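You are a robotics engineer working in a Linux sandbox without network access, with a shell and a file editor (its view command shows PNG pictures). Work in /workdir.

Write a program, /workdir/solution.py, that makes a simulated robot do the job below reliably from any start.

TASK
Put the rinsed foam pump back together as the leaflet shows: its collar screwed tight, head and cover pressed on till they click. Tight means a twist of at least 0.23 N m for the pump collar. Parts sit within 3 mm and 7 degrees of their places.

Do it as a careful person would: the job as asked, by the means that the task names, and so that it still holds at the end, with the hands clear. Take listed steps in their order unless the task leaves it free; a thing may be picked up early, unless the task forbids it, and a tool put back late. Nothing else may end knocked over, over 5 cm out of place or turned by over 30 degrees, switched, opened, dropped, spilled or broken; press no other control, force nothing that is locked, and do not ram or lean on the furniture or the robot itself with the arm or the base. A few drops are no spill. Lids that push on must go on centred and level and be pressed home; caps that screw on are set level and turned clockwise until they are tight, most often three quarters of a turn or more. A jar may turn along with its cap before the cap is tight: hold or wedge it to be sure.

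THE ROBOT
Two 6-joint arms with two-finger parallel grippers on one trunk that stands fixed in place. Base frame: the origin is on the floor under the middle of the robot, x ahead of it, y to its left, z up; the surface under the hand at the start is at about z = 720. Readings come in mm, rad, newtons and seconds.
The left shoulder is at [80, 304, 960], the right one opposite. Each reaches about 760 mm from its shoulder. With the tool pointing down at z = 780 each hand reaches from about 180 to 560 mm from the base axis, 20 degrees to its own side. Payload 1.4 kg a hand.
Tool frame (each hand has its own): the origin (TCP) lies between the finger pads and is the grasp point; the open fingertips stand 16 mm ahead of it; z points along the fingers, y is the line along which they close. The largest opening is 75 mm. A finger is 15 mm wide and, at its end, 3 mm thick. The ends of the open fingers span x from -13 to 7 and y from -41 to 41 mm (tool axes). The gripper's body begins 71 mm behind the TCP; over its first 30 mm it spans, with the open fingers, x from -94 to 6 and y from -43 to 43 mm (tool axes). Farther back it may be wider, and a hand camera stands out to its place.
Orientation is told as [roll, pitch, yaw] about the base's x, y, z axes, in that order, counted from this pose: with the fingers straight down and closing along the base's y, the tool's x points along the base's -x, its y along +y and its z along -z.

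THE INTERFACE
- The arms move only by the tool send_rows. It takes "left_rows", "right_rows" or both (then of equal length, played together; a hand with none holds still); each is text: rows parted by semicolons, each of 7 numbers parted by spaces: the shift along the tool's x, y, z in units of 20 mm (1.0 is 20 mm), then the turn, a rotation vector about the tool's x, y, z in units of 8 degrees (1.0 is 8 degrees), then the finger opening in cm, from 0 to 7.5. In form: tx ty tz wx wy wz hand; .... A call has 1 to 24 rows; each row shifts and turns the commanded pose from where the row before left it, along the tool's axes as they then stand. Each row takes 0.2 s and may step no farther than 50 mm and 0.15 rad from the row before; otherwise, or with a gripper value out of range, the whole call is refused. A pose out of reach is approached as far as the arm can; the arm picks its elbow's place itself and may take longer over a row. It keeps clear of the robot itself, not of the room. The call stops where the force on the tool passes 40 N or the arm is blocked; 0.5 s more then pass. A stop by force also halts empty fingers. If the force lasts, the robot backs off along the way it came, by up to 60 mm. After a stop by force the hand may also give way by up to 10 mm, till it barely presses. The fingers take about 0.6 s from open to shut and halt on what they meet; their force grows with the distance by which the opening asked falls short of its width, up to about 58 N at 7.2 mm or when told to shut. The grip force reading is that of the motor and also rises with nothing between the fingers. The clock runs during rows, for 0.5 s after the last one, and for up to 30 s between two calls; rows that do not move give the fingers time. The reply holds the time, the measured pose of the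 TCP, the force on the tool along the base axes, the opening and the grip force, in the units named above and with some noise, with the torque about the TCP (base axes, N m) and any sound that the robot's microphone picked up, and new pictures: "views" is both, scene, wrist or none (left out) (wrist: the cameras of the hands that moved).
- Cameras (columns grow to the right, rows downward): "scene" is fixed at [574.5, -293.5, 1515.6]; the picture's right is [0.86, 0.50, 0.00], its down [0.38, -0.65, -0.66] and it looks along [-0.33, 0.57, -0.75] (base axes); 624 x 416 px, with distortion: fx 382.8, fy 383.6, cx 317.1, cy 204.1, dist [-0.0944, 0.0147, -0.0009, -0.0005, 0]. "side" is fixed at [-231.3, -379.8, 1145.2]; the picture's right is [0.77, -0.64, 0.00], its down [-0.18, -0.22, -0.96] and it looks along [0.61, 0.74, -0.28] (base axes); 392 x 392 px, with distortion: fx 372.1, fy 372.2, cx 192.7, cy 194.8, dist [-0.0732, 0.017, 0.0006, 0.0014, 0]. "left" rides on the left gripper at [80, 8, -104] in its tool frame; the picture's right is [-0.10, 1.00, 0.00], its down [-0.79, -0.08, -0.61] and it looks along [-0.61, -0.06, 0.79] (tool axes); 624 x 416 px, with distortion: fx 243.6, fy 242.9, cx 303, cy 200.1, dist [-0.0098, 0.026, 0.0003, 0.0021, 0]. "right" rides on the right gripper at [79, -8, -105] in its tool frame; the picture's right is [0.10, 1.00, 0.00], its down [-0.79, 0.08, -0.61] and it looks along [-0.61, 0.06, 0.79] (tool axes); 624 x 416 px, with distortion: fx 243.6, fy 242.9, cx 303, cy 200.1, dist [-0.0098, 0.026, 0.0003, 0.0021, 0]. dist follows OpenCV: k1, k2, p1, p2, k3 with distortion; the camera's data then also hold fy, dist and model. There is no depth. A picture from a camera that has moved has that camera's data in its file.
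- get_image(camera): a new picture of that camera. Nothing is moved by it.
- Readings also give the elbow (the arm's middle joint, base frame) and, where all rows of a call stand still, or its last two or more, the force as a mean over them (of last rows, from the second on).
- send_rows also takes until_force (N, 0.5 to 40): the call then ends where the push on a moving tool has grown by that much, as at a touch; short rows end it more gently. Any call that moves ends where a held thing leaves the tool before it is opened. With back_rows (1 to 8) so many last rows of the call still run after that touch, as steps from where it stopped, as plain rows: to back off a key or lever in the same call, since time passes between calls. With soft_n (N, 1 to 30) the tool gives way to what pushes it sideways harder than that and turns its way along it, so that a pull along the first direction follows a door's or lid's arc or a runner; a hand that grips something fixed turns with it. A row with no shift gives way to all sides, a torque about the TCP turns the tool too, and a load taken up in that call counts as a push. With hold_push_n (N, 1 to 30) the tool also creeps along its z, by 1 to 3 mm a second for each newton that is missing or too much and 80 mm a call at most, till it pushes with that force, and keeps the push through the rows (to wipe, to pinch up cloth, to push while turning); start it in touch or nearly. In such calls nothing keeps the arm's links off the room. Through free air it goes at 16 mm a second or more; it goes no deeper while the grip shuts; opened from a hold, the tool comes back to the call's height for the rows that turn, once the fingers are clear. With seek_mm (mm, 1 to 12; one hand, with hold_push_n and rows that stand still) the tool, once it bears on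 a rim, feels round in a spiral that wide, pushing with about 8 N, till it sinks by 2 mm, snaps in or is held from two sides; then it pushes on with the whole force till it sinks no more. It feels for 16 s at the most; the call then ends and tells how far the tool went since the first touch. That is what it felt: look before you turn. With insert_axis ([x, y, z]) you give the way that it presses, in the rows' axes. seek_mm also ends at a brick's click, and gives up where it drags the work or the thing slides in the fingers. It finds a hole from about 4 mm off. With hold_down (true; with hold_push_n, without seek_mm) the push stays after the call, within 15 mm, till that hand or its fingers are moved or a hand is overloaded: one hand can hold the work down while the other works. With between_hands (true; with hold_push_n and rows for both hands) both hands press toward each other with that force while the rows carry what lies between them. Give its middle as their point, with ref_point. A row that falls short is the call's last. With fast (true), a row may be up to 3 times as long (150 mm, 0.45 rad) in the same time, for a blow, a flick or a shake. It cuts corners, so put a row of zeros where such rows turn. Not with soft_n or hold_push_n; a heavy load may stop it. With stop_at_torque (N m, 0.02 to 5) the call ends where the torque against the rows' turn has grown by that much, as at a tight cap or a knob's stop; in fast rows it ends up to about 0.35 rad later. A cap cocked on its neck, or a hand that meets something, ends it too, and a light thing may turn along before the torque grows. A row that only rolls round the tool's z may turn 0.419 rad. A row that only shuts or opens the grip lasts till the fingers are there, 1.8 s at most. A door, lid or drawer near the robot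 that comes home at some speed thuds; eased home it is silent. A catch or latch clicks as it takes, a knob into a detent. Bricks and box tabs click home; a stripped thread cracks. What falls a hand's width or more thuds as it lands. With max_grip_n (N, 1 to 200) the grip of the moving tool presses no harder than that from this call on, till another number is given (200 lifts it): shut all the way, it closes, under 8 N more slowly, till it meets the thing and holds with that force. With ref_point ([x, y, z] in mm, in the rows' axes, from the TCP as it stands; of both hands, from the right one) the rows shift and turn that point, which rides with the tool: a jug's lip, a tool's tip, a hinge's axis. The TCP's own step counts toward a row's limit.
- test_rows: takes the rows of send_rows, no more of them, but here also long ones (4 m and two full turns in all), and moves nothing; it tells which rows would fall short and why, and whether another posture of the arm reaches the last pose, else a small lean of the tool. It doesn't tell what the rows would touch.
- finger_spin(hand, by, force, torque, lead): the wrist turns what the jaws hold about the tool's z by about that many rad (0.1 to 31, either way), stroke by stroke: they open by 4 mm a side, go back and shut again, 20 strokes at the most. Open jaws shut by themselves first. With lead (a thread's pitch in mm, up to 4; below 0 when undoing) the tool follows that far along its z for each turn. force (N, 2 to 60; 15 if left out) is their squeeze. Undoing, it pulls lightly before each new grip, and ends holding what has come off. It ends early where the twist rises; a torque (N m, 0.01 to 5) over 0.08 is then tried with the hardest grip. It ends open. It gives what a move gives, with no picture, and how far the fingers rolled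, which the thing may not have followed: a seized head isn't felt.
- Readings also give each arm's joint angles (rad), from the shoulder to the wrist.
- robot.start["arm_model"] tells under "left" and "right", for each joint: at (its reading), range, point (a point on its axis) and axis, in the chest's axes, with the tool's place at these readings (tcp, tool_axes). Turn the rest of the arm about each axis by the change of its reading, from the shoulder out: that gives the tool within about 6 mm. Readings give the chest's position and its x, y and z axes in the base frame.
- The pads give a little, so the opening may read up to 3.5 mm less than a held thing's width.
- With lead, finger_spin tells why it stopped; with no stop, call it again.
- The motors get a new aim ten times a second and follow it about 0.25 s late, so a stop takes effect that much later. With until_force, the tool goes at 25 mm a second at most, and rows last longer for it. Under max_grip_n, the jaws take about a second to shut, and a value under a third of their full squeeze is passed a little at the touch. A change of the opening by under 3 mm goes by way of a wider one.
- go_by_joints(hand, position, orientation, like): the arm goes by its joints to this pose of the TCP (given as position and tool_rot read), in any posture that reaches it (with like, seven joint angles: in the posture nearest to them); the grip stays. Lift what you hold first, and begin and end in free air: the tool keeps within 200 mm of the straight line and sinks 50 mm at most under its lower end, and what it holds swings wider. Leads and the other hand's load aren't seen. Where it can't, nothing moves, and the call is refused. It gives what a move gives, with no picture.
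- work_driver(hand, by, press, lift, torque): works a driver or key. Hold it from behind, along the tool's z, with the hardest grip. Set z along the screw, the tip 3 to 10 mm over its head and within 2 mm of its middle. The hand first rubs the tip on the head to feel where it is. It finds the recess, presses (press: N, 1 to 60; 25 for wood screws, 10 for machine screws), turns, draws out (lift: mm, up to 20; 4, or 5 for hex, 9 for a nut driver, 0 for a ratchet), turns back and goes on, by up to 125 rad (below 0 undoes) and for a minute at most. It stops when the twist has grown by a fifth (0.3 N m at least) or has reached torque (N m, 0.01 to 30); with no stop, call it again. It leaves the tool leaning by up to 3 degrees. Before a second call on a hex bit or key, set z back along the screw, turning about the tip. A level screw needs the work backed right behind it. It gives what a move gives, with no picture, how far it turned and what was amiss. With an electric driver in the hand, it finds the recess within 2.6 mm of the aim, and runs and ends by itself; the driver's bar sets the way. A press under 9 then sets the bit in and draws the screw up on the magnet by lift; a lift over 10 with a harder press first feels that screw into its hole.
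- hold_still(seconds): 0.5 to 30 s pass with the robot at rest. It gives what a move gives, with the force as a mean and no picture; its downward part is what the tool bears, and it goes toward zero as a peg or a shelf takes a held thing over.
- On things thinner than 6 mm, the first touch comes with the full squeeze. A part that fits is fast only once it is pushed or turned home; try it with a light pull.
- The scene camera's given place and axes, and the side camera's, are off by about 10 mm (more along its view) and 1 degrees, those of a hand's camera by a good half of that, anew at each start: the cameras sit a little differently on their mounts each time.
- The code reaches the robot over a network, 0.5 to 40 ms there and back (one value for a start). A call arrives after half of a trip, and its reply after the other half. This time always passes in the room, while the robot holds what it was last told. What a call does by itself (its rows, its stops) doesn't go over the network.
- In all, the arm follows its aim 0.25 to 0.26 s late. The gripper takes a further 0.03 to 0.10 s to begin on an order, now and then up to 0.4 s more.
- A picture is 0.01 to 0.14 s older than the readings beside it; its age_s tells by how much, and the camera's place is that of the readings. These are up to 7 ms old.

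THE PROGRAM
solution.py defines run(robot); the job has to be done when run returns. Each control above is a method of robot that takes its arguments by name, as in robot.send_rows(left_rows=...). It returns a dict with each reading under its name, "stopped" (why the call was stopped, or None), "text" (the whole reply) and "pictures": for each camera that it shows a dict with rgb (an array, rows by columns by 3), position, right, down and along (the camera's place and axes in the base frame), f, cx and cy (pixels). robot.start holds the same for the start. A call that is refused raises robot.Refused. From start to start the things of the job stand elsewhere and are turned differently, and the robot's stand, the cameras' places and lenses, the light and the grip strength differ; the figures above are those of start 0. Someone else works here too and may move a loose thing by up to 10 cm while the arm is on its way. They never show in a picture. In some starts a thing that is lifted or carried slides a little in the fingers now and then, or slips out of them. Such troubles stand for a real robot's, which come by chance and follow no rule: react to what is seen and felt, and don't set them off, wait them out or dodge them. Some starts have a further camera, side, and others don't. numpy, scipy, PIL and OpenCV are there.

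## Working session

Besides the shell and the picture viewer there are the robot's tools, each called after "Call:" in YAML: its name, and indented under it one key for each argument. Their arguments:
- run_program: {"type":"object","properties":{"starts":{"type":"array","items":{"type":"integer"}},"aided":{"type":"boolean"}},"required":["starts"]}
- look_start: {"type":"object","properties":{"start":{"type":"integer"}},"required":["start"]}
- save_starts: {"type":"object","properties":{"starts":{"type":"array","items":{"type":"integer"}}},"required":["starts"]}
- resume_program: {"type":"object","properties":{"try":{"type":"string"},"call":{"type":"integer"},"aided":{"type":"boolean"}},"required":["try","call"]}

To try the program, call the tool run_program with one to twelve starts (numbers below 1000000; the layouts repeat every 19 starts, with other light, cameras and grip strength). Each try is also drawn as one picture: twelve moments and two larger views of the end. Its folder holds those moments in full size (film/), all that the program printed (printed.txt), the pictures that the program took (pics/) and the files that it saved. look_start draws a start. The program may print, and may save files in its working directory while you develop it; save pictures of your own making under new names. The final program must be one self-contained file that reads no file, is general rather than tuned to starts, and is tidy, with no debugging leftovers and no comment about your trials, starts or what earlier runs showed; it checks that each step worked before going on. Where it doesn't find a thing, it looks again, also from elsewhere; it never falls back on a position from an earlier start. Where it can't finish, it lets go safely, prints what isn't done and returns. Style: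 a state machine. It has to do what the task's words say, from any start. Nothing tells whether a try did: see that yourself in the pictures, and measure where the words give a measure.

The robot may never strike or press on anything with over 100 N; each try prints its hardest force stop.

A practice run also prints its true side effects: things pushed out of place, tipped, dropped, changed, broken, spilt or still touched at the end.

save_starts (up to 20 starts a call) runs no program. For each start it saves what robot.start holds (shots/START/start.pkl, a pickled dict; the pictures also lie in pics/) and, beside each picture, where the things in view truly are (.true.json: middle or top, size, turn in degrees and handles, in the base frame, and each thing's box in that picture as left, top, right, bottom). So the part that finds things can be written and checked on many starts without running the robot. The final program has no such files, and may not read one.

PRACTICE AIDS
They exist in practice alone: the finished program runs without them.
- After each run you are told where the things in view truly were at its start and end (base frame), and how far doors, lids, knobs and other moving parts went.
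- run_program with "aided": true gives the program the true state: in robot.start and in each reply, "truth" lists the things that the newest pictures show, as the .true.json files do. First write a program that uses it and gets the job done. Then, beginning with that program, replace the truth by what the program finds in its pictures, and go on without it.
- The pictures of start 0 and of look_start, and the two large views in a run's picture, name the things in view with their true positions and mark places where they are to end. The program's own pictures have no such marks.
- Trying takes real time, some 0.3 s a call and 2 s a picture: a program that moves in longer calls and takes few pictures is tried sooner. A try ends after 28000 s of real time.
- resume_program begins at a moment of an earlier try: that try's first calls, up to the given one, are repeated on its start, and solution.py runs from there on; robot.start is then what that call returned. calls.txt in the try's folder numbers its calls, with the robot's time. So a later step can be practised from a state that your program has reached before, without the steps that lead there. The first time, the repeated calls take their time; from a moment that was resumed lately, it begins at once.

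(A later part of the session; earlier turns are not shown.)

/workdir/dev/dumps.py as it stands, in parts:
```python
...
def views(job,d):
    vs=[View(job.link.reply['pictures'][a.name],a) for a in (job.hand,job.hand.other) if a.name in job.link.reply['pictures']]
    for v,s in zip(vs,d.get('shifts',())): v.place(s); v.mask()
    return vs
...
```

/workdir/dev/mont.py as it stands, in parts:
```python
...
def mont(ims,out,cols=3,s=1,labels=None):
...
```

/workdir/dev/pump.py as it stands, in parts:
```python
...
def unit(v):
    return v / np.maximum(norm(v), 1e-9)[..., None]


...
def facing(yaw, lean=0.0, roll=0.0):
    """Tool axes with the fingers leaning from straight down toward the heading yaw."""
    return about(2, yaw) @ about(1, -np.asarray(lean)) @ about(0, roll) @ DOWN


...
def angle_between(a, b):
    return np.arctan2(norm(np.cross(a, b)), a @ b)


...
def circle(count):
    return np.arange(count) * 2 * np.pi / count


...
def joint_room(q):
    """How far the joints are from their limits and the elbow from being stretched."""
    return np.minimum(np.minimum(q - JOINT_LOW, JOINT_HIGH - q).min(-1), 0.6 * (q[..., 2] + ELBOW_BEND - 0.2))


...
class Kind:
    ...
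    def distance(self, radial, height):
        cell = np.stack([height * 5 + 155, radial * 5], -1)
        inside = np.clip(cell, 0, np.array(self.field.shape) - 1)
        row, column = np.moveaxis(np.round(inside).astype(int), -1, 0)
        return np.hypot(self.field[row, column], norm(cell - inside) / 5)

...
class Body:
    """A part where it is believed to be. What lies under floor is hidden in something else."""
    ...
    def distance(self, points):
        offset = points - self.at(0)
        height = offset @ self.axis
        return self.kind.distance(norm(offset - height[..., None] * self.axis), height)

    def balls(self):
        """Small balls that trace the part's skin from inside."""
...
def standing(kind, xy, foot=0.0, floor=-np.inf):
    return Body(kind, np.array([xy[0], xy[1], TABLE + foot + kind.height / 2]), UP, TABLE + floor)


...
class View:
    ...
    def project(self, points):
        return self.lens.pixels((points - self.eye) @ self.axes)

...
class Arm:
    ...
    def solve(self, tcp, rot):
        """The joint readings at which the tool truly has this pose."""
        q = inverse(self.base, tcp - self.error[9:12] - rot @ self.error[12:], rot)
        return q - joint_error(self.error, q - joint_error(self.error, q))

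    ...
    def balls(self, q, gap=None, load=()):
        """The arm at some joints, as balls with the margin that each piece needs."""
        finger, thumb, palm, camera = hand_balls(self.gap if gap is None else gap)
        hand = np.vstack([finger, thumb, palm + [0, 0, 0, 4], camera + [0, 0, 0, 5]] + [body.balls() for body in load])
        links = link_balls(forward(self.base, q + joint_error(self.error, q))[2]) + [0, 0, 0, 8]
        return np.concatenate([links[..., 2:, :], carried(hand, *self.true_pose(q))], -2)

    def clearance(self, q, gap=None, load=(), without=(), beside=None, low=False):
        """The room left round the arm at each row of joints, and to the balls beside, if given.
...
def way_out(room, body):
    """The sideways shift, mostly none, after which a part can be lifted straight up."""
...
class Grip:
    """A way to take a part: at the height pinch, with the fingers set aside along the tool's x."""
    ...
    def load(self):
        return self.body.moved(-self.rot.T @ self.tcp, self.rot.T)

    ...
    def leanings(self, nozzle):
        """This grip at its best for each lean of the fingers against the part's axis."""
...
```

```bash
cd /workdir/dev; sed -n 421,820p src/7_job.py
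```

```text
    @staticmethod
    def release(arm, back=45):
        """Opens the fingers and draws them clear."""
        arm.load = []
        arm.grip(arm.gap + (7 if arm.gap < 14 else 14))
        tcp, rot = arm.pose()
        ways = np.array([unit(UP - rot[:, 2]), UP])
        away = ways[np.minimum(arm.clearance(arm.solve(tcp + back * ways, np.array([rot, rot])), without=SEAT), 8).argmax()]
        arm.line(tcp + 14 * away, rot, step=5)
        arm.line(tcp + back * away, rot)

    def set_aside(self):
        """Chooses a place on the table for the held part or pump."""
        arm = self.carrier
        load = arm.load[-1]
        goals = [(merit + 3 * goal.upright + placings(arm, load, arm.gap, goal, 60)[0].max(), goal)
                 for merit, xy in free_spots(self.room, load.kind, 4)
                 for goal in (*other_ways(load.kind, xy), standing(load.kind, xy))
                 if (load.kind.stands if goal.upright else len(arm.load) == 1)]
        _, self.goal = max(goals, key=lambda option: option[0])
        return self.put_down

    def put_down(self):
        """Sets the held part or pump on the table."""
        arm, goal = self.carrier, self.goal
        merits, tcps, rots = placings(arm, arm.load[-1], arm.gap, goal, 60)
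        merits -= 0.2 * np.abs(arm.solve(tcps, rots) - arm.joints()).max(1)
        if merits.max() == -np.inf:
            self.setbacks += 1
            return self.set_aside if self.setbacks < MOST_SETBACKS else self.give_up
        tcp, rot = tcps[merits.argmax()], rots[merits.argmax()]
        self.make_way(arm)
        arm.travel(tcp + 50 * UP, rot)
        arm.line(tcp + 16 * UP, rot, step=10)
        self.lower(arm, tcp, rot, 3, 14)
        if len(arm.load) > 1:
            self.put_pump(arm.held()[0].middle)
            self.release(arm)
            return self.choose
        self.room.parts[goal.kind] = replace(goal, middle=np.r_[arm.held()[0].middle[:2], goal.middle[2]])
        self.release(arm)
        view, = self.link.look(arm)
        seen = locate(view, self.room.parts[goal.kind], 12)
        trace("seen", view, seen, goal)
        if seen.score < (0.38 if goal.kind.pale else 0.25):
            self.lose(goal.kind, "did not stay as it was put")
        self.room.parts[goal.kind] = seen
        return self.start_pump if goal.kind is BOTTLE and goal.upright else self.choose

    # ------------------------------------------------------------ putting it together

    def aim(self, arm, reach):
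        """Measures the held part against the pump. Gives the point of the table under the receiving
        mouth, and the tool axes that hold the part upright."""
        kind = arm.load[0].kind
        bodies = self.compare(arm, arm.held()[0], (2.5, 2.5, 2.5, 0.04), reach)
        held, receiver = bodies[kind], bodies[JOINTS[kind].receiver]
        trace("aim", held, receiver, bodies)
        if held.score < 0.25:
            raise Setback(f"the {kind.name} is not seen in the fingers")
        arm.take([held])
        top = receiver.kind.height
        return receiver.at(top) - (SEAT[receiver.kind] + top) * UP, swing_onto(held.axis, UP) @ arm.pose()[1]

    @staticmethod
    def carry(arm, origin, rot, level):
        """Brings the held part's foot to level over origin."""
        tcp = origin + level * UP - rot @ arm.load[0].at(0)
        if not arm.line(tcp, rot, step=8, until_force=12):
            raise Setback(f"the {arm.load[0].kind.name} met something")
        arm.settle(tcp, rot, 1.5)

    @staticmethod
    def steer(arm, origin, gate, floor):
        """Edges the held part down to floor, passing the gate only when centred. False where it catches."""
        tries = stalls = 0
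        while stalls < 4:
            miss = origin + (gate.level + gate.tip) * UP - arm.held()[0].at(gate.tip)
            if miss[2] > gate.level - floor:
                return True
            sink = 1.8
            if miss[2] < -0.2 and norm(miss[:2]) > gate.within and tries < 8:
                sink, tries = np.clip(-miss[2] - 1.2, -0.5, sink), tries + (miss[2] > -2.5)
            before = arm.pose()[0][2]
            arm.nudge(np.r_[0.8 * miss[:2], -sink])
            stalls = stalls + 1 if sink > 1.5 and before - arm.pose()[0][2] < 0.7 else max(stalls - 1, 0)
            trace("steer", miss, sink, arm.read("ft_force")[2])
            if arm.read("ft_force")[2] > 9:
                break
        return False

    def seat(self, arm, origin, rot, foot):
        """Takes the held part from its last gate down to foot. False where it jams well above that."""
        kind = arm.load[0].kind
        if foot > self.level(kind) + 3:
            self.carry(arm, origin, rot, foot + 4)
            self.steer(arm, origin, Gate(foot + 1), foot + 1)
            return True
        tcp, snaps = origin + self.level(kind) * UP - rot @ arm.load[0].at(0), JOINTS[kind].snaps
        self.link.snaps = self.presses = 0
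        return self.lower(arm, tcp, rot, *((PRESS, 16) if snaps else (5, 2))) < (13 if snaps else 7)

    def insert(self):
        """Centres the held part on the pump and lowers it in."""
        arm = self.hand = self.carrier
        kind, joint, seat = self.kind, JOINTS[self.kind], self.level(self.kind)
        mouth = np.r_[self.spot, TABLE + SEAT[joint.receiver] + joint.receiver.height]
        (last, rot), watch = plan_insertion(arm, standing(kind, self.spot, seat), joint.hover - seat, mouth)
        foot = (last + rot @ arm.load[0].at(0))[2] - TABLE
        if not self.over_pump(arm.held()[0]):
            arm.other.park()
        arm.travel(last + (joint.hover - foot) * UP, rot)
        arm.other.grip(75)
        arm.other.travel(*watch)
        origin, rot = self.aim(arm, 13)
        if angle_between(arm.held()[0].axis, UP) > 0.08 or kind is BARREL:
            self.carry(arm, origin, rot, joint.hover - 8)
            origin, rot = self.aim(arm, 6)
        for gate in joint.gates:
            for attempt in range(6):
                self.carry(arm, origin, rot, gate.level + gate.lead)
                origin, rot = self.aim(arm, 4)
                if gate.lead > 8:
                    self.carry(arm, origin, rot, max(gate.level, foot) + 6)
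                probe = 0.7 * about(2, 2.4 * attempt)[:, 0] * (attempt > 1)
                if (self.steer(arm, origin + probe, gate, max(gate.level - 2.5, foot))
                        and (gate is not joint.gates[-1] or self.seat(arm, origin, rot, foot))):
                    break
                trace("caught")
            else:
                raise Setback(f"the {kind.name} does not go in")
        self.room.parts[kind], self.unchecked = standing(kind, self.spot, seat), True
        arm.error[11] += 0.7 * self.height_error
        self.release(arm)
        return self.check

    def check(self):
        """Sees whether the part just let go sits as it should."""
        kind, joint = self.kind, JOINTS[self.kind]
        self.room.parts[kind] = standing(kind, self.spot, self.level(kind))
        if kind in (SPRING, PIN):
            seen, high = self.peer(kind), 0.0
            askew = seen and norm(seen.middle[:2] - self.spot) > 4.5
        else:
            seen, high = self.inspect(kind)
            seen = seen if seen.score > 0.25 else None
            askew = seen and angle_between(seen.axis, UP) > 0.09
        if seen and joint.snaps and (high > 2 or not self.link.snaps) and self.presses < 3:
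            return self.press
        self.unchecked = False
        if not seen:
            self.room.parts[kind] = standing(kind, self.spot)
            self.lose(kind, "is not on the pump")
        if askew or high > 2 + self.level(kind) - SEAT[kind]:
            sunk = kind.radius_at(0, 5) < joint.receiver.width_at(joint.receiver.height) / 2
            self.room.parts[kind] = replace(seen, floor=TABLE + sunk * (SEAT[joint.receiver] + joint.receiver.height))
            raise Setback(f"the {kind.name} is not seated")
        self.pump.append(kind)
        self.put_pump(self.spot)
        for arm in self.arms:
            arm.barred = []
        return self.choose

    def press(self):
        """Pushes the head or the cover home with the shut fingertips."""
        arm, kind = self.arms[0], self.kind
        self.presses += 1
        self.make_way(arm)
        rot = facing(np.median(stroke_range(arm, self.spot)))
        top = TABLE + SEAT[kind] + kind.height + FINGERTIP
        arm.grip(75)
        arm.travel(np.r_[self.spot, top + 25], rot)
        self.sight_pump(*self.link.look(arm))
        arm.grip(0, 20)
        arm.line(np.r_[self.spot, top + 16], rot, step=5)
        self.lower(arm, np.r_[self.spot, top], rot, PRESS + 2 * self.presses, 18)
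        arm.line(np.r_[self.spot, top + 25], rot, step=10)
        arm.grip(75)
        return self.check

    # ------------------------------------------------------------ the collar

    def grip_collar(self, arm, yaw, squeeze, lean=0.0):
        tcp, rot = collar_poses(self.spot, yaw, 0, lean)
        arm.grip(72)
        arm.travel(tcp - 40 * rot[:, 2], rot)
        self.sight_pump(*self.link.look(arm))
        tcp, rot = collar_poses(self.spot, yaw, 0, lean)
        if not arm.line(tcp, rot, step=8, until_force=12):
            raise Setback("a finger met the pump")
        arm.settle(tcp, rot)
        self.pinch_round(arm, COLLAR, squeeze)

    @staticmethod
    def pinch_round(arm, kind, squeeze):
        arm.grip(0, squeeze)
        trace("gap", arm.gap, 2 * kind.radius)
        if not -7.5 < arm.gap - 2 * kind.radius < 4:
            raise Setback(f"the {kind.name} is not between the fingers")

    def spin(self, angle, push):
        """Turns the collar, clockwise for an angle over 0, stroke by stroke with the pump pressed on the table."""
        arm = self.arms[0]
        self.make_way(arm)
        left = abs(angle)
        while left > 0:
            yaws = stroke_range(arm, self.spot)[::int(np.sign(angle))][:6 + int(left / 0.07)]
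            if len(yaws) < 6:
                raise Setback("there is no room to turn the collar")
            self.grip_collar(arm, yaws[0], COLLAR.squeeze)
            for part in np.array_split(yaws[2::2], max(1, len(yaws) // 14)):
                tcp = arm.pose()[0]
                tcps = np.linspace(tcp, np.r_[self.spot, tcp[2]], len(part) + 1)[1:]
                arm.play(*forward(arm.base, arm.solve(tcps, facing(part)))[:2], hold_push_n=push)
                trace("spun", arm.pose()[0] - np.r_[self.spot, TABLE], arm.read("ft_force"), arm.read("ft_torque")[2])
            self.put_pump(arm.pose()[0])
            self.release(arm, 40)
            left -= abs(yaws[0] - yaws[-1])

    def screw(self):
        """Runs the collar down its thread while the bottle stands on the table."""
        self.spin(THREAD + 1.5, 8)
        self.run_down = True
        self.put_pump(self.spot)
        return self.check_collar

    def check_collar(self):
        """Sees whether the collar has come all the way down, before and after it is twisted tight."""
        if self.inspect(COLLAR)[1] > 1.3:
            return self.unscrew
        self.tight = self.twisted
        return self.choose if self.tight else self.lift_pump

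    def unscrew(self):
        """Turns a collar that has gone on askew off its thread, to be set on afresh."""
        self.spin(-THREAD, 2)
        self.run_down = self.twisted = False
        self.put_pump(self.spot)
        self.pump.remove(COLLAR)
        raise Setback("the collar went on askew")

    def lift_pump(self):
        """Lifts the pump by its collar, to where the other hand has room to hold the bottle."""
        arm = self.arms[0]
        self.make_way(arm)
        _, self.hold = _, hold = plan_hold(arm, self.spot)
        if hold is None:
            raise Setback("there is no room to hold the bottle")
        self.grip_collar(arm, hold.first_yaw, 58, hold.lean)
        self.last_seen[BOTTLE] = self.room.parts[BOTTLE].middle
        arm.take([self.room.parts.pop(kind) for kind in self.pump[::-1]])
        tcp, rot = arm.pose()
        arm.line(tcp + hold.lift * UP, rot, step=12)
        arm.travel(*collar_poses(hold.xy, hold.yaw, hold.lift, hold.lean))
        return self.hold_bottle

    def hold_bottle(self):
        arm, hold = self.carrier, self.hold
        holder, pump = arm.other, [body for body in arm.held() if body.kind in (COLLAR, BOTTLE)]
        holder.grip(75)
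        holder.travel(pump[-1].at(HOLD_HEIGHT) - HOLD_APPROACH * hold.rot[:, 2], hold.rot)
        view, = self.link.look(holder)
        (moved,), (merit,) = likeliest([sightings(view, pump, pump, 18)], [(1,)], [(6, 6, 6)])
        trace("hold", view, pump[-1].moved(moved), pump[-1], merit)
        if merit < 0.3:
            raise Setback("the bottle is not seen under the hand")
        tcp = pump[-1].at(HOLD_HEIGHT) + moved - 4 * hold.rot[:, 2]
        if not holder.line(tcp, hold.rot, step=8, until_force=12):
            raise Setback("a finger met the bottle")
        holder.settle(tcp, hold.rot)
        self.pinch_round(holder, BOTTLE, 50)
        return self.tighten

    def tighten(self):
        """Twists the collar against the held bottle till both hands feel that it is tight."""
        arm = self.carrier
        holder = arm.other
        (tcp, rot), (origin, axes) = arm.pose(), holder.pose()
        start = (tcp - origin) @ axes
        for _ in range(12):
            rest, turned = arm.read("ft_torque")[2] - holder.read("ft_torque")[2], 0.0
            while turned < HOLD_TURN and not self.twisted:
                arm.twist(-0.03)
                turned += 0.03
                twist = (arm.read("ft_torque")[2] - holder.read("ft_torque")[2] - rest) / 2
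                trace("twist", twist, arm, holder)
                self.twisted = twist > TIGHT
            if self.twisted:
                arm.twist(0.1)
                return self.free_bottle
            arm.grip(62)
            for _ in range(4):
                arm.twist(turned / 4)
            origin, axes = holder.pose()
            arm.settle(origin + axes @ start, rot)
            trace("regrip", origin + axes @ start - tcp, arm.pose()[0] - tcp)
            self.pinch_round(arm, COLLAR, 58)
        raise Setback("the collar does not get tight")

    def free_bottle(self):
        """Lets go of the bottle, so that the pump can be stood back on the table."""
        arm = self.hand = self.carrier
        holder = arm.other
        arm.grip(0, 58)
        holder.grip(75)
        tcp, rot = holder.pose()
        if norm((tcp - arm.held()[-1].middle)[:2]) < HOLD_APPROACH - 10:
            holder.line(tcp - HOLD_APPROACH * rot[:, 2], rot, step=10)
        holder.park()
        return self.set_aside

    # ------------------------------------------------------------ the end, and mishaps

    def recover(self):
        """Notes what has been dropped and draws the hands clear of whatever they were at."""
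        arm = self.carrier
        if arm and len(arm.load) > 1 and arm.holds():
            return self.free_bottle
        fallen = arm.held()[-1] if arm and not arm.holds() else None
        if fallen:
            self.last_seen[fallen.kind], arm.load = fallen.middle, []
            self.unchecked = fallen.kind is self.kind and self.over_pump(fallen)
        for arm in self.arms:
            tcp, rot = arm.pose()
            free = arm.clearance(np.array([arm.joints(), arm.solve(tcp - 45 * rot[:, 2], rot)]))
            if arm.load:
                self.jams += 1
                self.lift(arm)
            elif (arm is self.hand and tcp[2] < TABLE + 190 or free[0] < 15) and free[1] > min(free[0], 0):
                arm.grip(arm.gap + 14)
                arm.line(tcp - 45 * rot[:, 2], rot, step=8)
        return self.choose if self.surveyed else self.survey

    def finish(self):
        for arm in self.arms:
            arm.park()
        print("The pump is assembled.")

    def give_up(self):
        """Sets down what is held, if that can be done, and says what is left."""
        try:
            if self.carrier and self.carrier.holds():
                self.free_bottle()
                self.set_aside()
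                self.put_down()
            for arm in self.arms:
                arm.park()
        except Setback as setback:
            print(f"setback: {setback}")
        left = [f"the {kind.name} is not fitted" for kind in SEAT if kind not in self.pump]
        print("Not done:", "; ".join(left + ["the collar is not tight"] * (not self.tight)) or "the hands are not parked")


def centred(body, height):
    """A part in tool axes once the fingers have closed on it: it lies in their middle plane."""
    pinch = body.at(height) * [1, 0, 1]
    axis = unit(body.axis * [1, 0, 1])
    return Body(body.kind, pinch - axis * (height - body.kind.height / 2), axis)


def find_nozzle(view, head):
    ways = about(2, circle(36))[:, :, 0]
    dark = sum(sample(view.channel(HEAD.tint, 0.7), view.project(head.at(h) + 18 * ways)) for h in (24, 27))
    return ways[np.argmax(dark + np.roll(dark, 1) + np.roll(dark, -1))]


def find_in_bore(view, barrel, kind):
    """How far off the barrel's axis the spring or the pin is seen in its blue bore, or None."""
    places = grid(span(12, 0.5), span(12, 0.5), [0])
    points = barrel.at(SEAT[SPRING] + SPRING.height - SEAT[BARREL]) + places
    keep = (norm(places) < 12) & view.shows(points) & ~view.covered(points, barrel)
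    red, _, blue = (sample(plane, view.project(points[keep])) for plane in cv2.split(view.rgb))
    warmth = red / (blue + 0.02)
    found = warmth > (2.6 if kind is PIN else 1.55) * np.median(np.r_[warmth, 0.46])
    trace("bore", found.sum() / 4, keep.sum() / 4)
    if found.sum() < 40:
        return None
    off = places[keep][found].mean(0)
    spoke = norm(places[keep] - off)
    hollow = red[(spoke > 3) & (spoke < 5)].mean() > 1.1 * red[spoke < 2].mean()
    return off if kind is PIN or hollow or norm(off) > 4.5 else None


def trace(*what):
    pass


def run(robot):
    Job(robot).run()
```

```bash
cd /workdir/dev; cat dumps.py; cat ov.py; cat lg.sh; cat ed.py; sed -n 1,200p devrun.py; ls /workdir/runs/041_start48 /workdir/runs/041_start48/ov | head -60
```

```text
import os,sys,glob,pickle; sys.path.insert(0,'/workdir/dev')
import pump; from pump import *; from mont import mont
np.set_printoptions(suppress=True,linewidth=200,precision=1)
K={k.name:k for k in SEAT}
def B(t): return Body(K[t[0]],*t[1:])
class Still:
    class Refused(Exception): pass
    def __init__(s,r): s.start=r
    def send_rows(s,**kw): return s.start
def load(run,k):
    f=glob.glob('/workdir/runs/%s/ov/%03d_*.pkl'%(run,k))[0] if isinstance(k,int) else k
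    d=pickle.load(open(f,'rb')); r=d['reply']
    for p in r['pictures'].values(): p['rgb']=cv2.imdecode(p['rgb'],1)
    job=Job.__new__(Job); job.link=Link(Still(r)); job.room=room=Room(np.array(r['chest position'],float)); room.blocks=d['blocks']; room.parts={K[t[0]]:B(t) for t in d['parts']}
    job.arms=[]
    for name,(e,eye,ax,ld) in zip(('left','right'),d['arms']):
        a=Arm.__new__(Arm); a.link,a.room,a.name=job.link,room,name; a.side=1 if name=='left' else -1; a.base=np.array(r['chest position'])+[60,300*a.side,0]
        a.parked=a.base+[200,20*a.side,40],facing(0.1*a.side); a.offset=d.get("offsets",np.zeros((2,3)))[int(name=="right")]; a.error,a.eye,a.eye_axes,a.load,a.barred,a.opening,a.held_gap=e,eye,ax,[B(t) for t in ld],[],0,0; job.arms.append(a)
    job.arms[0].other,job.arms[1].other=job.arms[::-1]; job.pump=[K[n] for n in d['pump']]; job.run_down=d.get('run_down',False); job.hand=job.arms[d['hand']=='right']
    d['name']=f.split('/')[-1][:-5]; job.height_error=0; job.last_seen={}; job.setbacks=0; job.nozzle=None; job.views=[]
    w=f[:-5]+'.was'
    if os.path.exists(w): d['seen'],d['was']=[B(t) for t in pickle.load(open(w,'rb'))]
    return job,d
def views(job,d):
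    vs=[View(job.link.reply['pictures'][a.name],a) for a in (job.hand,job.hand.other) if a.name in job.link.reply['pictures']]
    for v,s in zip(vs,d.get('shifts',())): v.place(s); v.mask()
    return vs
def upright_crop(v,body,lo,hi,half=36,sc=7):
    ex=unit(np.cross(body.axis,v.eye-body.middle)); xs=np.arange(-half,half,1/sc); hs=np.arange(hi,lo,-1/sc)
    u=v.project(body.at(0)+hs[:,None,None]*body.axis+xs[None,:,None]*ex).astype(np.float32)
    im=cv2.remap(v.rgb,u,None,cv2.INTER_CUBIC); im=(255*np.clip(im*0.6,0,1)**0.8).astype(np.uint8)[:,:,::-1].copy()
    for h in range(int(lo),int(hi)):
        if h%5==0: r=int((hi-h)*sc); cv2.line(im,(0,r),(10,r),(0,0,255)); h%10 or cv2.putText(im,str(h),(12,r+4),0,0.4,(0,0,255))
    for x in range(-half+half%5,half,5): c=int((x+half)*sc); cv2.line(im,(c,0),(c,12 if x%10==0 else 6),(0,0,255))
    return im
import sys,glob,cv2; sys.path.insert(0,'/workdir/dev'); from mont import mont
import numpy as np
run=glob.glob('/workdir/runs/%s'%sys.argv[1])[0]; ims=[];labels=[]
for k in sys.argv[2:]:
    for f in sorted(glob.glob('%s/ov/%03d_*.jpg'%(run,int(k)))):
        im=cv2.imread(f)
        for j in range(im.shape[1]//420): ims.append(im[:,j*420:(j+1)*420]); labels.append(f.split('/')[-1][:-4])
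mont(ims,'/tmp/m.png',4,1,labels)
#!/bin/sh
# lg.sh RUN FROM_PATTERN [N]: the log from a pattern on, without steering
grep -v '^    steer' /workdir/runs/$1/log.txt | sed 's/ real[0-9]* sim[0-9]*//; s/; the commanded pose.*//; s/  */ /g' | grep -A${3:-40} -m1 "$2" | cut -c1-${4:-150}
def sub(p,*pairs):
    p='/workdir/dev/src/'+p; s=open(p).read()
    for a,b in pairs:
        assert s.count(a)==1,(a,s.count(a)); s=s.replace(a,b)
    open(p,'w').write(s)
def between(p,a,b,new):
    p='/workdir/dev/src/'+p; s=open(p).read(); assert s.count(a)==1,(a,s.count(a)); i=s.index(a); j=s.index(b,i); open(p,'w').write(s[:i]+new+s[j:])
"""Development wrapper: logs, overlays, truth."""
import os; os.environ['OMP_NUM_THREADS']=os.environ['OPENBLAS_NUM_THREADS']='1'
import re,time,pickle,traceback,resource,cv2,numpy as np; cv2.setNumThreads(1)
import pump; from pump import *
np.set_printoptions(suppress=True,linewidth=200,precision=1)
STD=re.compile(r'^(time_s|left_|right_|chest|stops so far|left joints|right joints|head pan)')
G={'n':0,'pics':0,'T':{},'job':None,'k':0,'args':None}
class Log:
    def __init__(s,robot): s.robot=robot; s.start=robot.start; s.Refused=robot.Refused
    def send_rows(s,**kw):
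        r=s.robot.send_rows(**kw); G['n']+=1; G['pics']+=len(r.get('pictures') or {})
        if r.get('pictures') and 'truth' in r: G['T']={t['name'].split()[-1]:t for t in r['truth']}
        for l in r['text'].split('\n'):
            if l.strip() and not STD.match(l) and '.png' not in l and l!='taken': print('   [%d] %s'%(G['n'],l[:200]), *([a.joints().round(2).tolist() for a in G['job'].arms] if 'reach' in l else []))
        return r
def overlay(view,bodies,half=70,sc=4):
    im=(255*np.clip(view.rgb*0.55,0,1)**0.8).astype(np.uint8)[:,:,::-1].copy()
    b=bodies[-1]; c=view.project(b.middle if len(bodies)==1 or b.kind is not BARREL else (b.middle+bodies[0].at(118))/2); half=int(max(half,1.0*243*b.kind.height/norm(b.middle-view.eye))); half=min(half,150); sc=420/(2*half)
    M=np.array([[sc,0,(half-c[0])*sc],[0,sc,(half-c[1])*sc]]); im=cv2.warpAffine(im,M,(420,420),flags=cv2.INTER_CUBIC)
    for b in bodies:
        p,_,o=view.edges_of(b,bodies); keep=view.shows(p)
        for u,oo in zip(view.project(p[keep]),o[keep]): cv2.circle(im,tuple(np.round((M@np.r_[u,1])*8).astype(int)),5,(0,0,255) if oo.any() else (0,255,0),-1,cv2.LINE_AA,3)
    return im
def save(tag,im):
    name='%03d_%s'%(G['k'],tag); cv2.imwrite('ov/%s.jpg'%name,im); return name
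PB=lambda b:(b.kind.name,b.middle,b.axis,b.floor,b.score)
def dump(hand):
    os.makedirs('ov',exist_ok=True); G['k']+=1
    job=G['job']; r=dict(job.link.reply); r['pictures']={k:{**p,'rgb':cv2.imencode('.png',p['rgb'])[1]} for k,p in r['pictures'].items()}
    pickle.dump(dict(reply=r,arms=[(a.error,a.eye,a.eye_axes,[PB(b) for b in a.load]) for a in job.arms],blocks=job.room.blocks,parts=[PB(b) for b in job.room.parts.values()],pump=[k.name for k in job.pump],run_down=job.run_down,offsets=[a.offset for a in job.arms],T=G['T'],hand=hand,args=G['args'],call=G['n']),open('ov/%03d_.pkl'%G['k'],'wb'))
def tr(name):
    t=G['T'].get(name); return t and np.array(t['centre'])
def tinfo(b):
    t=G['T'].get(b.kind.name); return t and 'T%s %s'%(b.middle-t['centre'],t['tilt']) or ''
def desc(b): return 'None' if b is None else '%s s%.2f tilt%.0f %s'%(b.middle,b.score,np.degrees(angle_between(b.axis,UP)),tinfo(b))
def trace(what,*a):
    job=G['job']
    if what!='steer' and G.get('steer'): print('    steer',' '.join(G.pop('steer')))
    if what in('pick','hold','seen'):
        view,seen,was=a[:3]; n=save(what+'_'+seen.kind.name,overlay(view,[seen])); pickle.dump((PB(seen),PB(was)),open('ov/%03d.was'%G['k'],'wb'))
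        print('  %s %s d%s s%.2f tilt%.0f'%(n,view.arm.name[0],seen.middle-was.middle,a[3] if len(a)>3 else seen.score,np.degrees(angle_between(seen.axis,UP))),tinfo(seen))
    elif what=='peer':
        view,body,off=a; print('  %s PEER'%save('peer_'+body.kind.name,overlay(view,[body])),off,tinfo(body))
    elif what=='merits': G['merits']='m'+'/'.join('%.1f'%m for m in a[0])
    elif what=='compare':
        own,side,bodies=a; bs=[b.moved(own.shift) for b in bodies.values()]; G['bodies']=bodies
        G['last']=save('cmp_'+bs[-1].kind.name,np.hstack([overlay(own,bs),overlay(side,bs)]))+' '+G['merits']
    elif what=='aim':
        held,rec,bodies=a; kind=held.kind; t,b=tr(kind.name),tr(rec.kind.name) if tr(rec.kind.name) is not None else tr('bottle'); o=rec.at(rec.kind.height)-(SEAT[rec.kind]+rec.kind.height)*UP
        print('  %s foot%.1f d%s tilt%.1f lift%.1f'%(G['last'],(held.at(0)-o)[2],(o-held.middle)[:2],np.degrees(angle_between(held.axis,UP)),job.height_error),' '.join('%s%.2f'%(k.name[:3],b.score) for k,b in bodies.items()),
              'T foot%.0f d%s tilt%s'%(t[2]-720-kind.height/2,(b-t)[:2],G['T'][kind.name]['tilt']) if t is not None and b is not None else '')
    elif what=='check':
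        body,=a; t=G['T'].get(body.kind.name)
        print('  %s CHECK %.1f tilt%.1f'%(G['last'],body.at(0)[2]-720-SEAT[body.kind],np.degrees(angle_between(body.axis,UP))),' '.join('%s%.2f'%(k.name[:3],b.score) for k,b in G['bodies'].items()),t and 'T %.1f tilt%s'%(t['centre'][2]-720-body.kind.height/2-SEAT[body.kind],t['tilt']) or '')
    elif what=='study': print('  %03d study(%d)'%(G['k'],len(a[0])),desc(a[2]))
    elif what=='hunt': print('  %03d hunt %s at'%(G['k'],a[1].name),a[2][:2],desc(a[3]),'T',tr(a[1].name))
    elif what=='grip': g=a[0]; print('  grip %s pinch%d play%d aside%d lean%.2f m%.1f'%(g.arm.name[0],g.pinch,g.play,g.aside,angle_between(-g.rot[:,2],g.body.axis),g.merit),a[1] and 'goal %s %s'%(a[1].middle,a[1].axis) or '')
    elif what=='steer': G.setdefault('steer',[]).append('%.1f/%.1f/%.0f'%(norm(a[0][:2]),-a[0][2],a[2]))
    elif what=='twist': G.setdefault('steer',[]).append('%.2f(%.2f,%.2f,%.0f)'%(a[0],a[1].read('ft_torque')[2],a[2].read('ft_torque')[2],np.degrees(a[1].read('tool_rot')[2])))
    else: print(' ',what,*[np.round(x,2) if isinstance(x,(float,np.ndarray)) else x for x in a])
pump.trace=trace
def run(robot,most=10,hook=None):
    import sys; out=sys.stdout; sys.stdout=open('log.txt','w',buffering=1)
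    t0=time.time(); job=G['job']=Job(Log(robot))
    for name in 'survey find_pump fetch set_aside put_down insert check check_collar screw unscrew lift_pump hold_bottle tighten free_bottle press recover finish give_up'.split():
        if hasattr(job,name):
            def wrap(f,name=name):
                def g():
                    trace_flush(); print('%s %s call%d real%.0f sim%.0f'%(name.upper(),job.kind and job.kind.name,G['n'],time.time()-t0,job.link.reply['time_s']),flush=True)
                    return f()
                return g
            setattr(job,name,wrap(getattr(job,name)))
    look,compare=job.link.look,job.compare
    def look2(*arms):
        v=look(*arms)
        if job.surveyed: dump(arms[0].name)
        G['args']=None; return v
    def compare2(arm,extra,*a,**k): G['args']=(PB(extra),a,k); return compare(arm,extra,*a,**k)
    job.link.look,job.compare=look2,compare2
    pump.MOST_SETBACKS=most
    if hook: hook(job)
    try: job.run()
    except Exception: print(traceback.format_exc())
    print('END calls %d pics %d real %.0f cpu %.0f setbacks %d MB %d'%(G['n'],G['pics'],time.time()-t0,time.process_time(),job.setbacks,resource.getrusage(0).ru_maxrss/1000))
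    sys.stdout.close(); sys.stdout=out; L=open('log.txt').read().split('\n'); print('\n'.join([l[:90] for l in L if l.startswith(('setback','END','Not done','The pump','Traceback'))][-5:]))
def trace_flush():
    if G.get('steer'): print('    steer',' '.join(G.pop('steer')))
/workdir/runs/041_start48:
calls.txt
film
film.png
log.txt
ov
pics
printed.txt
solution.py

/workdir/runs/041_start48/ov:
001.was
001_.pkl
001_pick_bottle.jpg
002.was
002_.pkl
002_pick_bottle.jpg
003.was
003_.pkl
003_seen_bottle.jpg
004_.pkl
005_.pkl
006.was
006_.pkl
006_pick_barrel.jpg
007_.pkl
008_.pkl
008_cmp_barrel.jpg
009_.pkl
009_cmp_barrel.jpg
010_.pkl
010_cmp_barrel.jpg
011_.pkl
011_cmp_barrel.jpg
012_.pkl
013_.pkl
014_.pkl
015_.pkl
016_.pkl
017_.pkl
018_.pkl
019_.pkl
020_.pkl
021_.pkl
022_.pkl
023_.pkl
024_.pkl
025_.pkl
026_.pkl
027_.pkl
028_.pkl
029_.pkl
030_.pkl
031_.pkl
032_.pkl
033_.pkl
034_.pkl
035_.pkl
036_.pkl
037_.pkl
```

```bash
cd /workdir/runs/041_start48; grep -n -E "setback|state|study|grip |hunt" log.txt | cut -c1-220 | sed -n 1,70p
```

```text
4:  grip l pinch111 play22 aside0 lean0.90 m0.6 goal [280.  10. 779.] [0. 0. 1.]
11:  005 study(2) [460.8 211.4 734.8] s0.62 tilt80 T[-3.2  0.4  2.8] 80
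13:  grip l pinch110 play22 aside0 lean1.35 m1.6 
23:  013 study(2) [253.  303.4 726.7] s0.68 tilt89 T[-1.  -1.6 -0.3] 99
25:setback: the spring cannot be gripped where it seems to be
27:  014 hunt spring at [250. 300.] [249.5 305.  724. ] s0.69 tilt90 T[-4.5 -0.  -3. ] 99 T [254. 305. 727.]
28:  016 study(2) [253.5 303.6 726.8] s0.64 tilt94 T[-0.5 -1.4 -0.2] 99
29:  018 study(2) [250.9 302.9 726.3] s0.61 tilt89 T[-3.1 -2.1 -0.7] 99
31:setback: the spring cannot be gripped where it seems to be
33:  019 hunt spring at [250. 300.] [250.  304.8 724.2] s0.69 tilt90 T[-4.  -0.2 -2.8] 99 T [254. 305. 727.]
34:  021 study(2) [253.7 302.9 726.7] s0.66 tilt92 T[-0.3 -2.1 -0.3] 99
35:  023 study(2) [251.5 304.9 723.4] s0.53 tilt95 T[-2.5 -0.1 -3.6] 99
37:setback: the spring cannot be gripped where it seems to be
39:  024 hunt spring at [250. 300.] None T [254. 305. 727.]
40:  025 hunt spring at [250. 240.] None T [254. 305. 727.]
41:  026 hunt spring at [310. 240.] None T [254. 305. 727.]
42:  027 hunt spring at [190. 400.] None T [254. 305. 727.]
43:  028 hunt spring at [190. 160.] None T [254. 305. 727.]
44:  029 hunt spring at [190. 240.] None T [254. 305. 727.]
45:  030 hunt spring at [350. 340.] [498.8 304.4 725.3] s0.75 tilt90 T[244.8  -0.6  -1.7] 99 T [254. 305. 727.]
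48:  032 study(2) None
49:  033 hunt spring at [210. 320.] None T [254. 305. 727.]
50:  034 hunt spring at [310. 140.] None T [254. 305. 727.]
51:  035 hunt spring at [210. 440.] [379.5 509.9 738. ] s0.54 tilt0 T[125.5 204.9  11. ] 99 T [254. 305. 727.]
52:  037 study(2) None
53:  038 hunt spring at [570.   0.] None T [254. 305. 727.]
54:  039 hunt spring at [450.  20.] None T [254. 305. 727.]
55:  040 hunt spring at [290. -80.] None T [254. 305. 727.]
56:  041 hunt spring at [250. -60.] None T [254. 305. 727.]
57:  042 hunt spring at [210. 440.] None T [254. 305. 727.]
59:  043 hunt spring at [410. 320.] None T [254. 305. 727.]
60:setback: the spring is nowhere to be seen
66:setback: the spring is not on the pump
68:  044 hunt spring at [290.   0.] None T [254. 305. 727.]
69:  045 hunt spring at [250.  20.] None T [254. 305. 727.]
70:  046 hunt spring at [270. -40.] None T [254. 305. 727.]
71:  047 hunt spring at [270. -80.] None T [254. 305. 727.]
72:  047 hunt spring at [290.  20.] None T [254. 305. 727.]
73:  047 hunt spring at [290.  20.] None T [254. 305. 727.]
74:  048 hunt spring at [370. 100.] None T [254. 305. 727.]
75:  049 hunt spring at [270.  60.] None T [254. 305. 727.]
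76:  050 hunt spring at [310. 140.] [254.2 311.2 725.3] s0.62 tilt92 T[ 0.2  6.2 -1.7] 99 T [254. 305. 727.]
77:  052 study(2) [250.3 304.  724.6] s0.59 tilt94 T[-3.7 -1.  -2.4] 99
78:  054 study(2) [251.  303.6 726.5] s0.67 tilt86 T[-3.  -1.4 -0.5] 99
80:setback: the spring cannot be gripped where it seems to be
82:  055 hunt spring at [250. 300.] [249.8 305.2 723.5] s0.64 tilt90 T[-4.2  0.2 -3.5] 99 T [254. 305. 727.]
83:  057 study(2) [252.6 303.8 726.2] s0.64 tilt94 T[-1.4 -1.2 -0.8] 99
84:  059 study(2) [252.2 303.5 726.2] s0.61 tilt93 T[-1.8 -1.5 -0.8] 99
86:setback: the spring cannot be gripped where it seems to be
88:  060 hunt spring at [250. 300.] [249.6 304.6 724. ] s0.66 tilt90 T[-4.4 -0.4 -3. ] 99 T [254. 305. 727.]
89:  062 study(2) [251.8 303.9 726.8] s0.63 tilt96 T[-2.2 -1.1 -0.2] 99
90:  064 study(2) [252.1 303.4 725.6] s0.67 tilt93 T[-1.9 -1.6 -1.4] 99
92:setback: the spring cannot be gripped where it seems to be
94:  065 hunt spring at [250. 300.] None T [254. 305. 727.]
95:  066 hunt spring at [250. 240.] None T [254. 305. 727.]
96:  067 hunt spring at [310. 240.] None T [254. 305. 727.]
97:  068 hunt spring at [350. 340.] [496.  302.4 725.1] s0.78 tilt92 T[242.   -2.6  -1.9] 99 T [254. 305. 727.]
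100:  070 study(2) None
101:  071 hunt spring at [190. 400.] None T [254. 305. 727.]
102:  072 hunt spring at [190. 160.] None T [254. 305. 727.]
103:  073 hunt spring at [190. 240.] None T [254. 305. 727.]
104:  074 hunt spring at [310. 140.] [245.4 317.9 725.4] s0.61 tilt90 T[-8.6 12.9 -1.6] 99 T [254. 305. 727.]
105:  076 study(2) None
106:  077 hunt spring at [370. 480.] None T [254. 305. 727.]
107:  078 hunt spring at [170. 480.] None T [254. 305. 727.]
108:  079 hunt spring at [570.   0.] None T [254. 305. 727.]
109:  080 hunt spring at [450.  20.] None T [254. 305. 727.]
110:  081 hunt spring at [270. -60.] None T [254. 305. 727.]
111:  082 hunt spring at [310. 140.] None T [254. 305. 727.]
112:  083 hunt spring at [310. -60.] None T [254. 305. 727.]
```

```bash
cd /workdir/dev; cat t_cage.py | head -30; cat > e1.py <<'E'
from t_cage import *
ims=[]
for k in (12,13,15,16,17,18,20,21):
    job,d=load('041_start48',k); v=views(job,d)[0]
    c=v.project(np.array([254,305,727.])); h=50
    im=(255*np.clip(v.rgb*0.55,0,1)**0.8).astype(np.uint8)[:,:,::-1].copy(); sc=420/(2*h)
    M=np.array([[sc,0,(h-c[0])*sc],[0,sc,(h-c[1])*sc]]); im=cv2.warpAffine(im,M,(420,420),flags=cv2.INTER_CUBIC)
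    for m,a,hf in job.room.blocks['holder'][:2]:
        for sx in (-1,1):
            for sy in (-1,1):
                u=v.project(m+a@(hf*[sx,sy,1])); cv2.circle(im,tuple(np.round(M@np.r_[u,1]).astype(int)),3,(0,0,255),-1)
    ims.append(im)
print(d['T']['spring'], d['T'].get('holder'))
print([(m.round(1),np.degrees(np.arctan2(a[1,0],a[0,0])).round(1),h) for m,a,h in job.room.blocks['holder']])
print({k.name:b.middle.round() for k,b in job.room.parts.items()})
mont(ims,'/tmp/m.png',4,1,list('abcdefgh'))
E
python3 e1.py
```

```text
exec(open('/workdir/dev/dumps.py').read())
def crop(v,c,half,lines=(),pts=()):
    im=(255*np.clip(v.rgb*0.55,0,1)**0.8).astype(np.uint8)[:,:,::-1].copy(); u=v.project(c); half=half*243/norm(c-v.eye); sc=420/(2*half)
    M=np.array([[sc,0,(half-u[0])*sc],[0,sc,(half-u[1])*sc]]); im=cv2.warpAffine(im,M,(420,420),flags=cv2.INTER_CUBIC)
    for p in pts: cv2.circle(im,tuple(np.round((M@np.r_[v.project(p),1])*8).astype(int)),7,(0,0,255),-1,cv2.LINE_AA,3)
    return im
if __name__=='__main__':
    ims=[];L=[]
    for run,ks in (('036_start52',(1,2,3,4)),('036_start71',(1,2,20,21)),('036_start109',(1,2,3,4))):
        for k in ks:
            job,d=load(run,k); v,=views(job,d); m,ax,h=job.room.blocks['holder'][4]
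            pts=[b[0]+b[1]@(b[2]*s) for b in job.room.blocks['holder'][2:4] for s in grid([-1,1],[-1,1],[-0.88,1])]
            ims.append(crop(v,m-25*UP+15*ax[:,0],75,pts=pts)); L.append('%s %d'%(run[4:],k))
    mont(ims,'/tmp/m.png',4,1,L)
{'name': 'pump spring', 'centre': [254.0, 305.0, 727.0], 'size': [10.0, 10.0, 36.0], 'yaw': 94.0, 'tilt': 99, 'foot_top_z': [718.0, 736.0]} {'name': 'parts holder', 'centre': [385.0, 318.0, 762.0], 'size': [60.0, 230.0, 84.0], 'yaw': -90.0, 'tilt': 0, 'foot_top_z': [720.0, 804.0]}
[(array([381. , 316.9, 718. ]), np.float64(-1.4), array([114.5,  30. ,   7. ])), (array([339.5, 317.9, 730. ]), np.float64(-1.4), array([67., 12., 10.])), (array([431. , 315.7, 762. ]), np.float64(-1.4), array([ 2.5, 22. , 42. ])), (array([484. , 314.4, 762. ]), np.float64(-1.4), array([ 2.5, 22. , 42. ])), (array([457.5, 315. , 801. ]), np.float64(-1.4), array([29., 22.,  3.])), (array([457.5, 315. , 726. ]), np.float64(-1.4), array([29., 22.,  6.]))]
{'piston': array([403., 460., 744.]), 'collar': array([319., 135., 735.]), 'pin': array([338., 318., 748.]), 'mesh': array([418., 221., 730.]), 'head': array([502.,   6., 734.]), 'cover': array([397.,  81., 746.]), 'bottle': array([288.,   3., 779.]), 'barrel': array([288.,   3., 789.])}
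```

View /tmp/m.png

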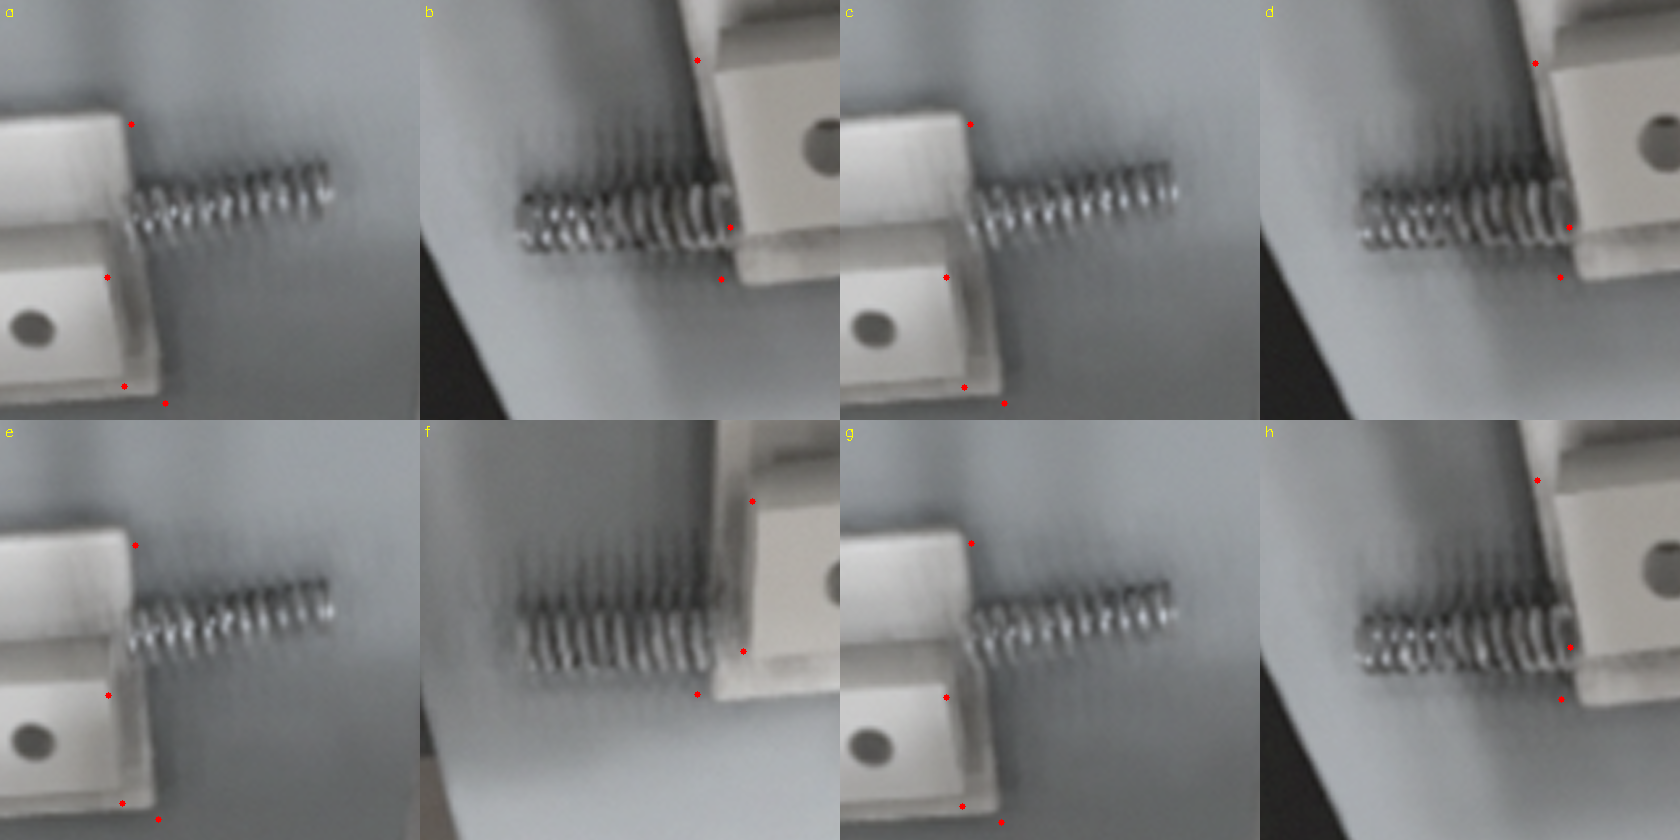

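```bash
cd /workdir/dev; cat > e1.py <<'E'
from t_cage import *
import time
job,d=load('041_start48',13); room=job.room
body=Body(SPRING,np.array([253,303.4,726.7]),unit(np.array([1,-0.07,0.02])))
room.parts[SPRING]=body
seat=standing(SPRING,job.spot,SEAT[SPRING]); rise=84
for arm in job.arms:
  for end in (body,replace(body,axis=-body.axis)):
    for pinch in (32,18):
      for play in (22,11):
        g=Grip(arm,end,pinch,play).leanings(None)
        print(arm.name,end.axis,pinch,play,[(round(angle_between(-x.rot[:,2],end.axis),2),round(x.merit,1)) for x in g])
arm=job.arms[0]
print(way_out(room,body))
for lean in np.arange(-0.9,0.91,0.15):
    rot=facing(-0.07,lean); g=Grip(arm,replace(body,axis=-body.axis),32,22,rot=rot); tcp=g.tcp
    out=[]
    for p in (tcp,tcp-22*rot[:,2],tcp-45*rot[:,2],tcp+50*UP):
        q=arm.solve(p,rot); b=arm.balls(q,g.opening); s=room.distance(b[:,:3],(SPRING,'table'))-b[:,3]
        out.append('jr%.2f c%.0f i%d'%(joint_room(q),arm.clearance(q[None],g.opening,(),(SPRING,),low=True)[0],s.argmin()))
    print(round(lean,2),out,arm.solve(tcp,rot).round(2).tolist())
E
python3 e1.py
```

```text
left [ 1.  -0.1  0. ] 32 22 []
left [ 1.  -0.1  0. ] 32 11 []
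left [ 1.  -0.1  0. ] 18 22 []
left [ 1.  -0.1  0. ] 18 11 []
left [-1.   0.1 -0. ] 32 22 []
left [-1.   0.1 -0. ] 32 11 []
left [-1.   0.1 -0. ] 18 22 []
left [-1.   0.1 -0. ] 18 11 []
right [ 1.  -0.1  0. ] 32 22 []
right [ 1.  -0.1  0. ] 32 11 []
right [ 1.  -0.1  0. ] 18 22 []
right [ 1.  -0.1  0. ] 18 11 []
right [-1.   0.1 -0. ] 32 22 []
right [-1.   0.1 -0. ] 32 11 []
right [-1.   0.1 -0. ] 18 22 []
right [-1.   0.1 -0. ] 18 11 []
[0. 0. 0.]
-0.9 ['jr0.24 c-44 i7', 'jr0.16 c-41 i7', 'jr0.07 c-52 i7', 'jr0.15 c-33 i7'] [-0.0, 1.1, 0.1, -0.28, 0.01, -0.03]
-0.75 ['jr0.44 c-51 i7', 'jr0.35 c-53 i7', 'jr0.27 c-36 i7', 'jr0.32 c-19 i7'] [-0.0, 1.0, 0.24, -0.47, 0.01, -0.03]
-0.6 ['jr0.62 c-45 i7', 'jr0.54 c-28 i7', 'jr0.45 c-9 i7', 'jr0.49 c4 i7'] [0.0, 0.88, 0.39, -0.66, 0.0, -0.04]
-0.45 ['jr0.80 c-15 i7', 'jr0.71 c0 i7', 'jr0.62 c16 i33', 'jr0.64 c20 i38'] [0.01, 0.74, 0.55, -0.83, -0.0, -0.05]
-0.3 ['jr0.78 c-6 i38', 'jr0.81 c10 i84', 'jr0.79 c24 i33', 'jr0.79 c26 i38'] [0.01, 0.61, 0.7, -1.01, -0.01, -0.06]
-0.15 ['jr0.62 c-23 i84', 'jr0.64 c-14 i84', 'jr0.68 c8 i84', 'jr0.65 c12 i84'] [0.02, 0.49, 0.86, -1.2, -0.02, -0.07]
0.0 ['jr0.47 c-43 i84', 'jr0.48 c-29 i84', 'jr0.50 c-6 i84', 'jr0.51 c-1 i84'] [0.03, 0.38, 1.02, -1.4, -0.03, -0.08]
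0.15 ['jr0.31 c-60 i84', 'jr0.32 c-43 i84', 'jr0.33 c-22 i84', 'jr0.37 c-15 i84'] [0.04, 0.28, 1.17, -1.6, -0.05, -0.09]
0.3 ['jr0.16 c-75 i84', 'jr0.15 c-60 i84', 'jr0.17 c-38 i84', 'jr0.23 c-31 i84'] [0.05, 0.21, 1.32, -1.84, -0.07, -0.1]
0.45 ['jr0.01 c-100 i84', 'jr-0.01 c-100 i84', 'jr-0.00 c-100 i84', 'jr0.09 c-49 i84'] [0.08, 0.21, 1.48, -2.14, -0.09, -0.11]
0.6 ['jr-0.14 c-100 i84', 'jr-0.18 c-100 i84', 'jr-0.17 c-100 i84', 'jr-0.06 c-100 i84'] [0.11, 0.39, 1.62, -2.61, -0.13, -0.13]
0.75 ['jr-0.50 c-100 i84', 'jr-1.17 c-100 i84', 'jr-0.33 c-100 i84', 'jr-0.20 c-100 i84'] [0.15, 1.15, 1.74, -3.61, -0.18, -0.15]
0.9 ['jr-2.79 c-100 i84', 'jr-2.29 c-100 i84', 'jr-1.71 c-100 i84', 'jr-0.32 c-100 i84'] [0.21, -4.32, 1.69, 1.77, -0.25, -0.16]
```

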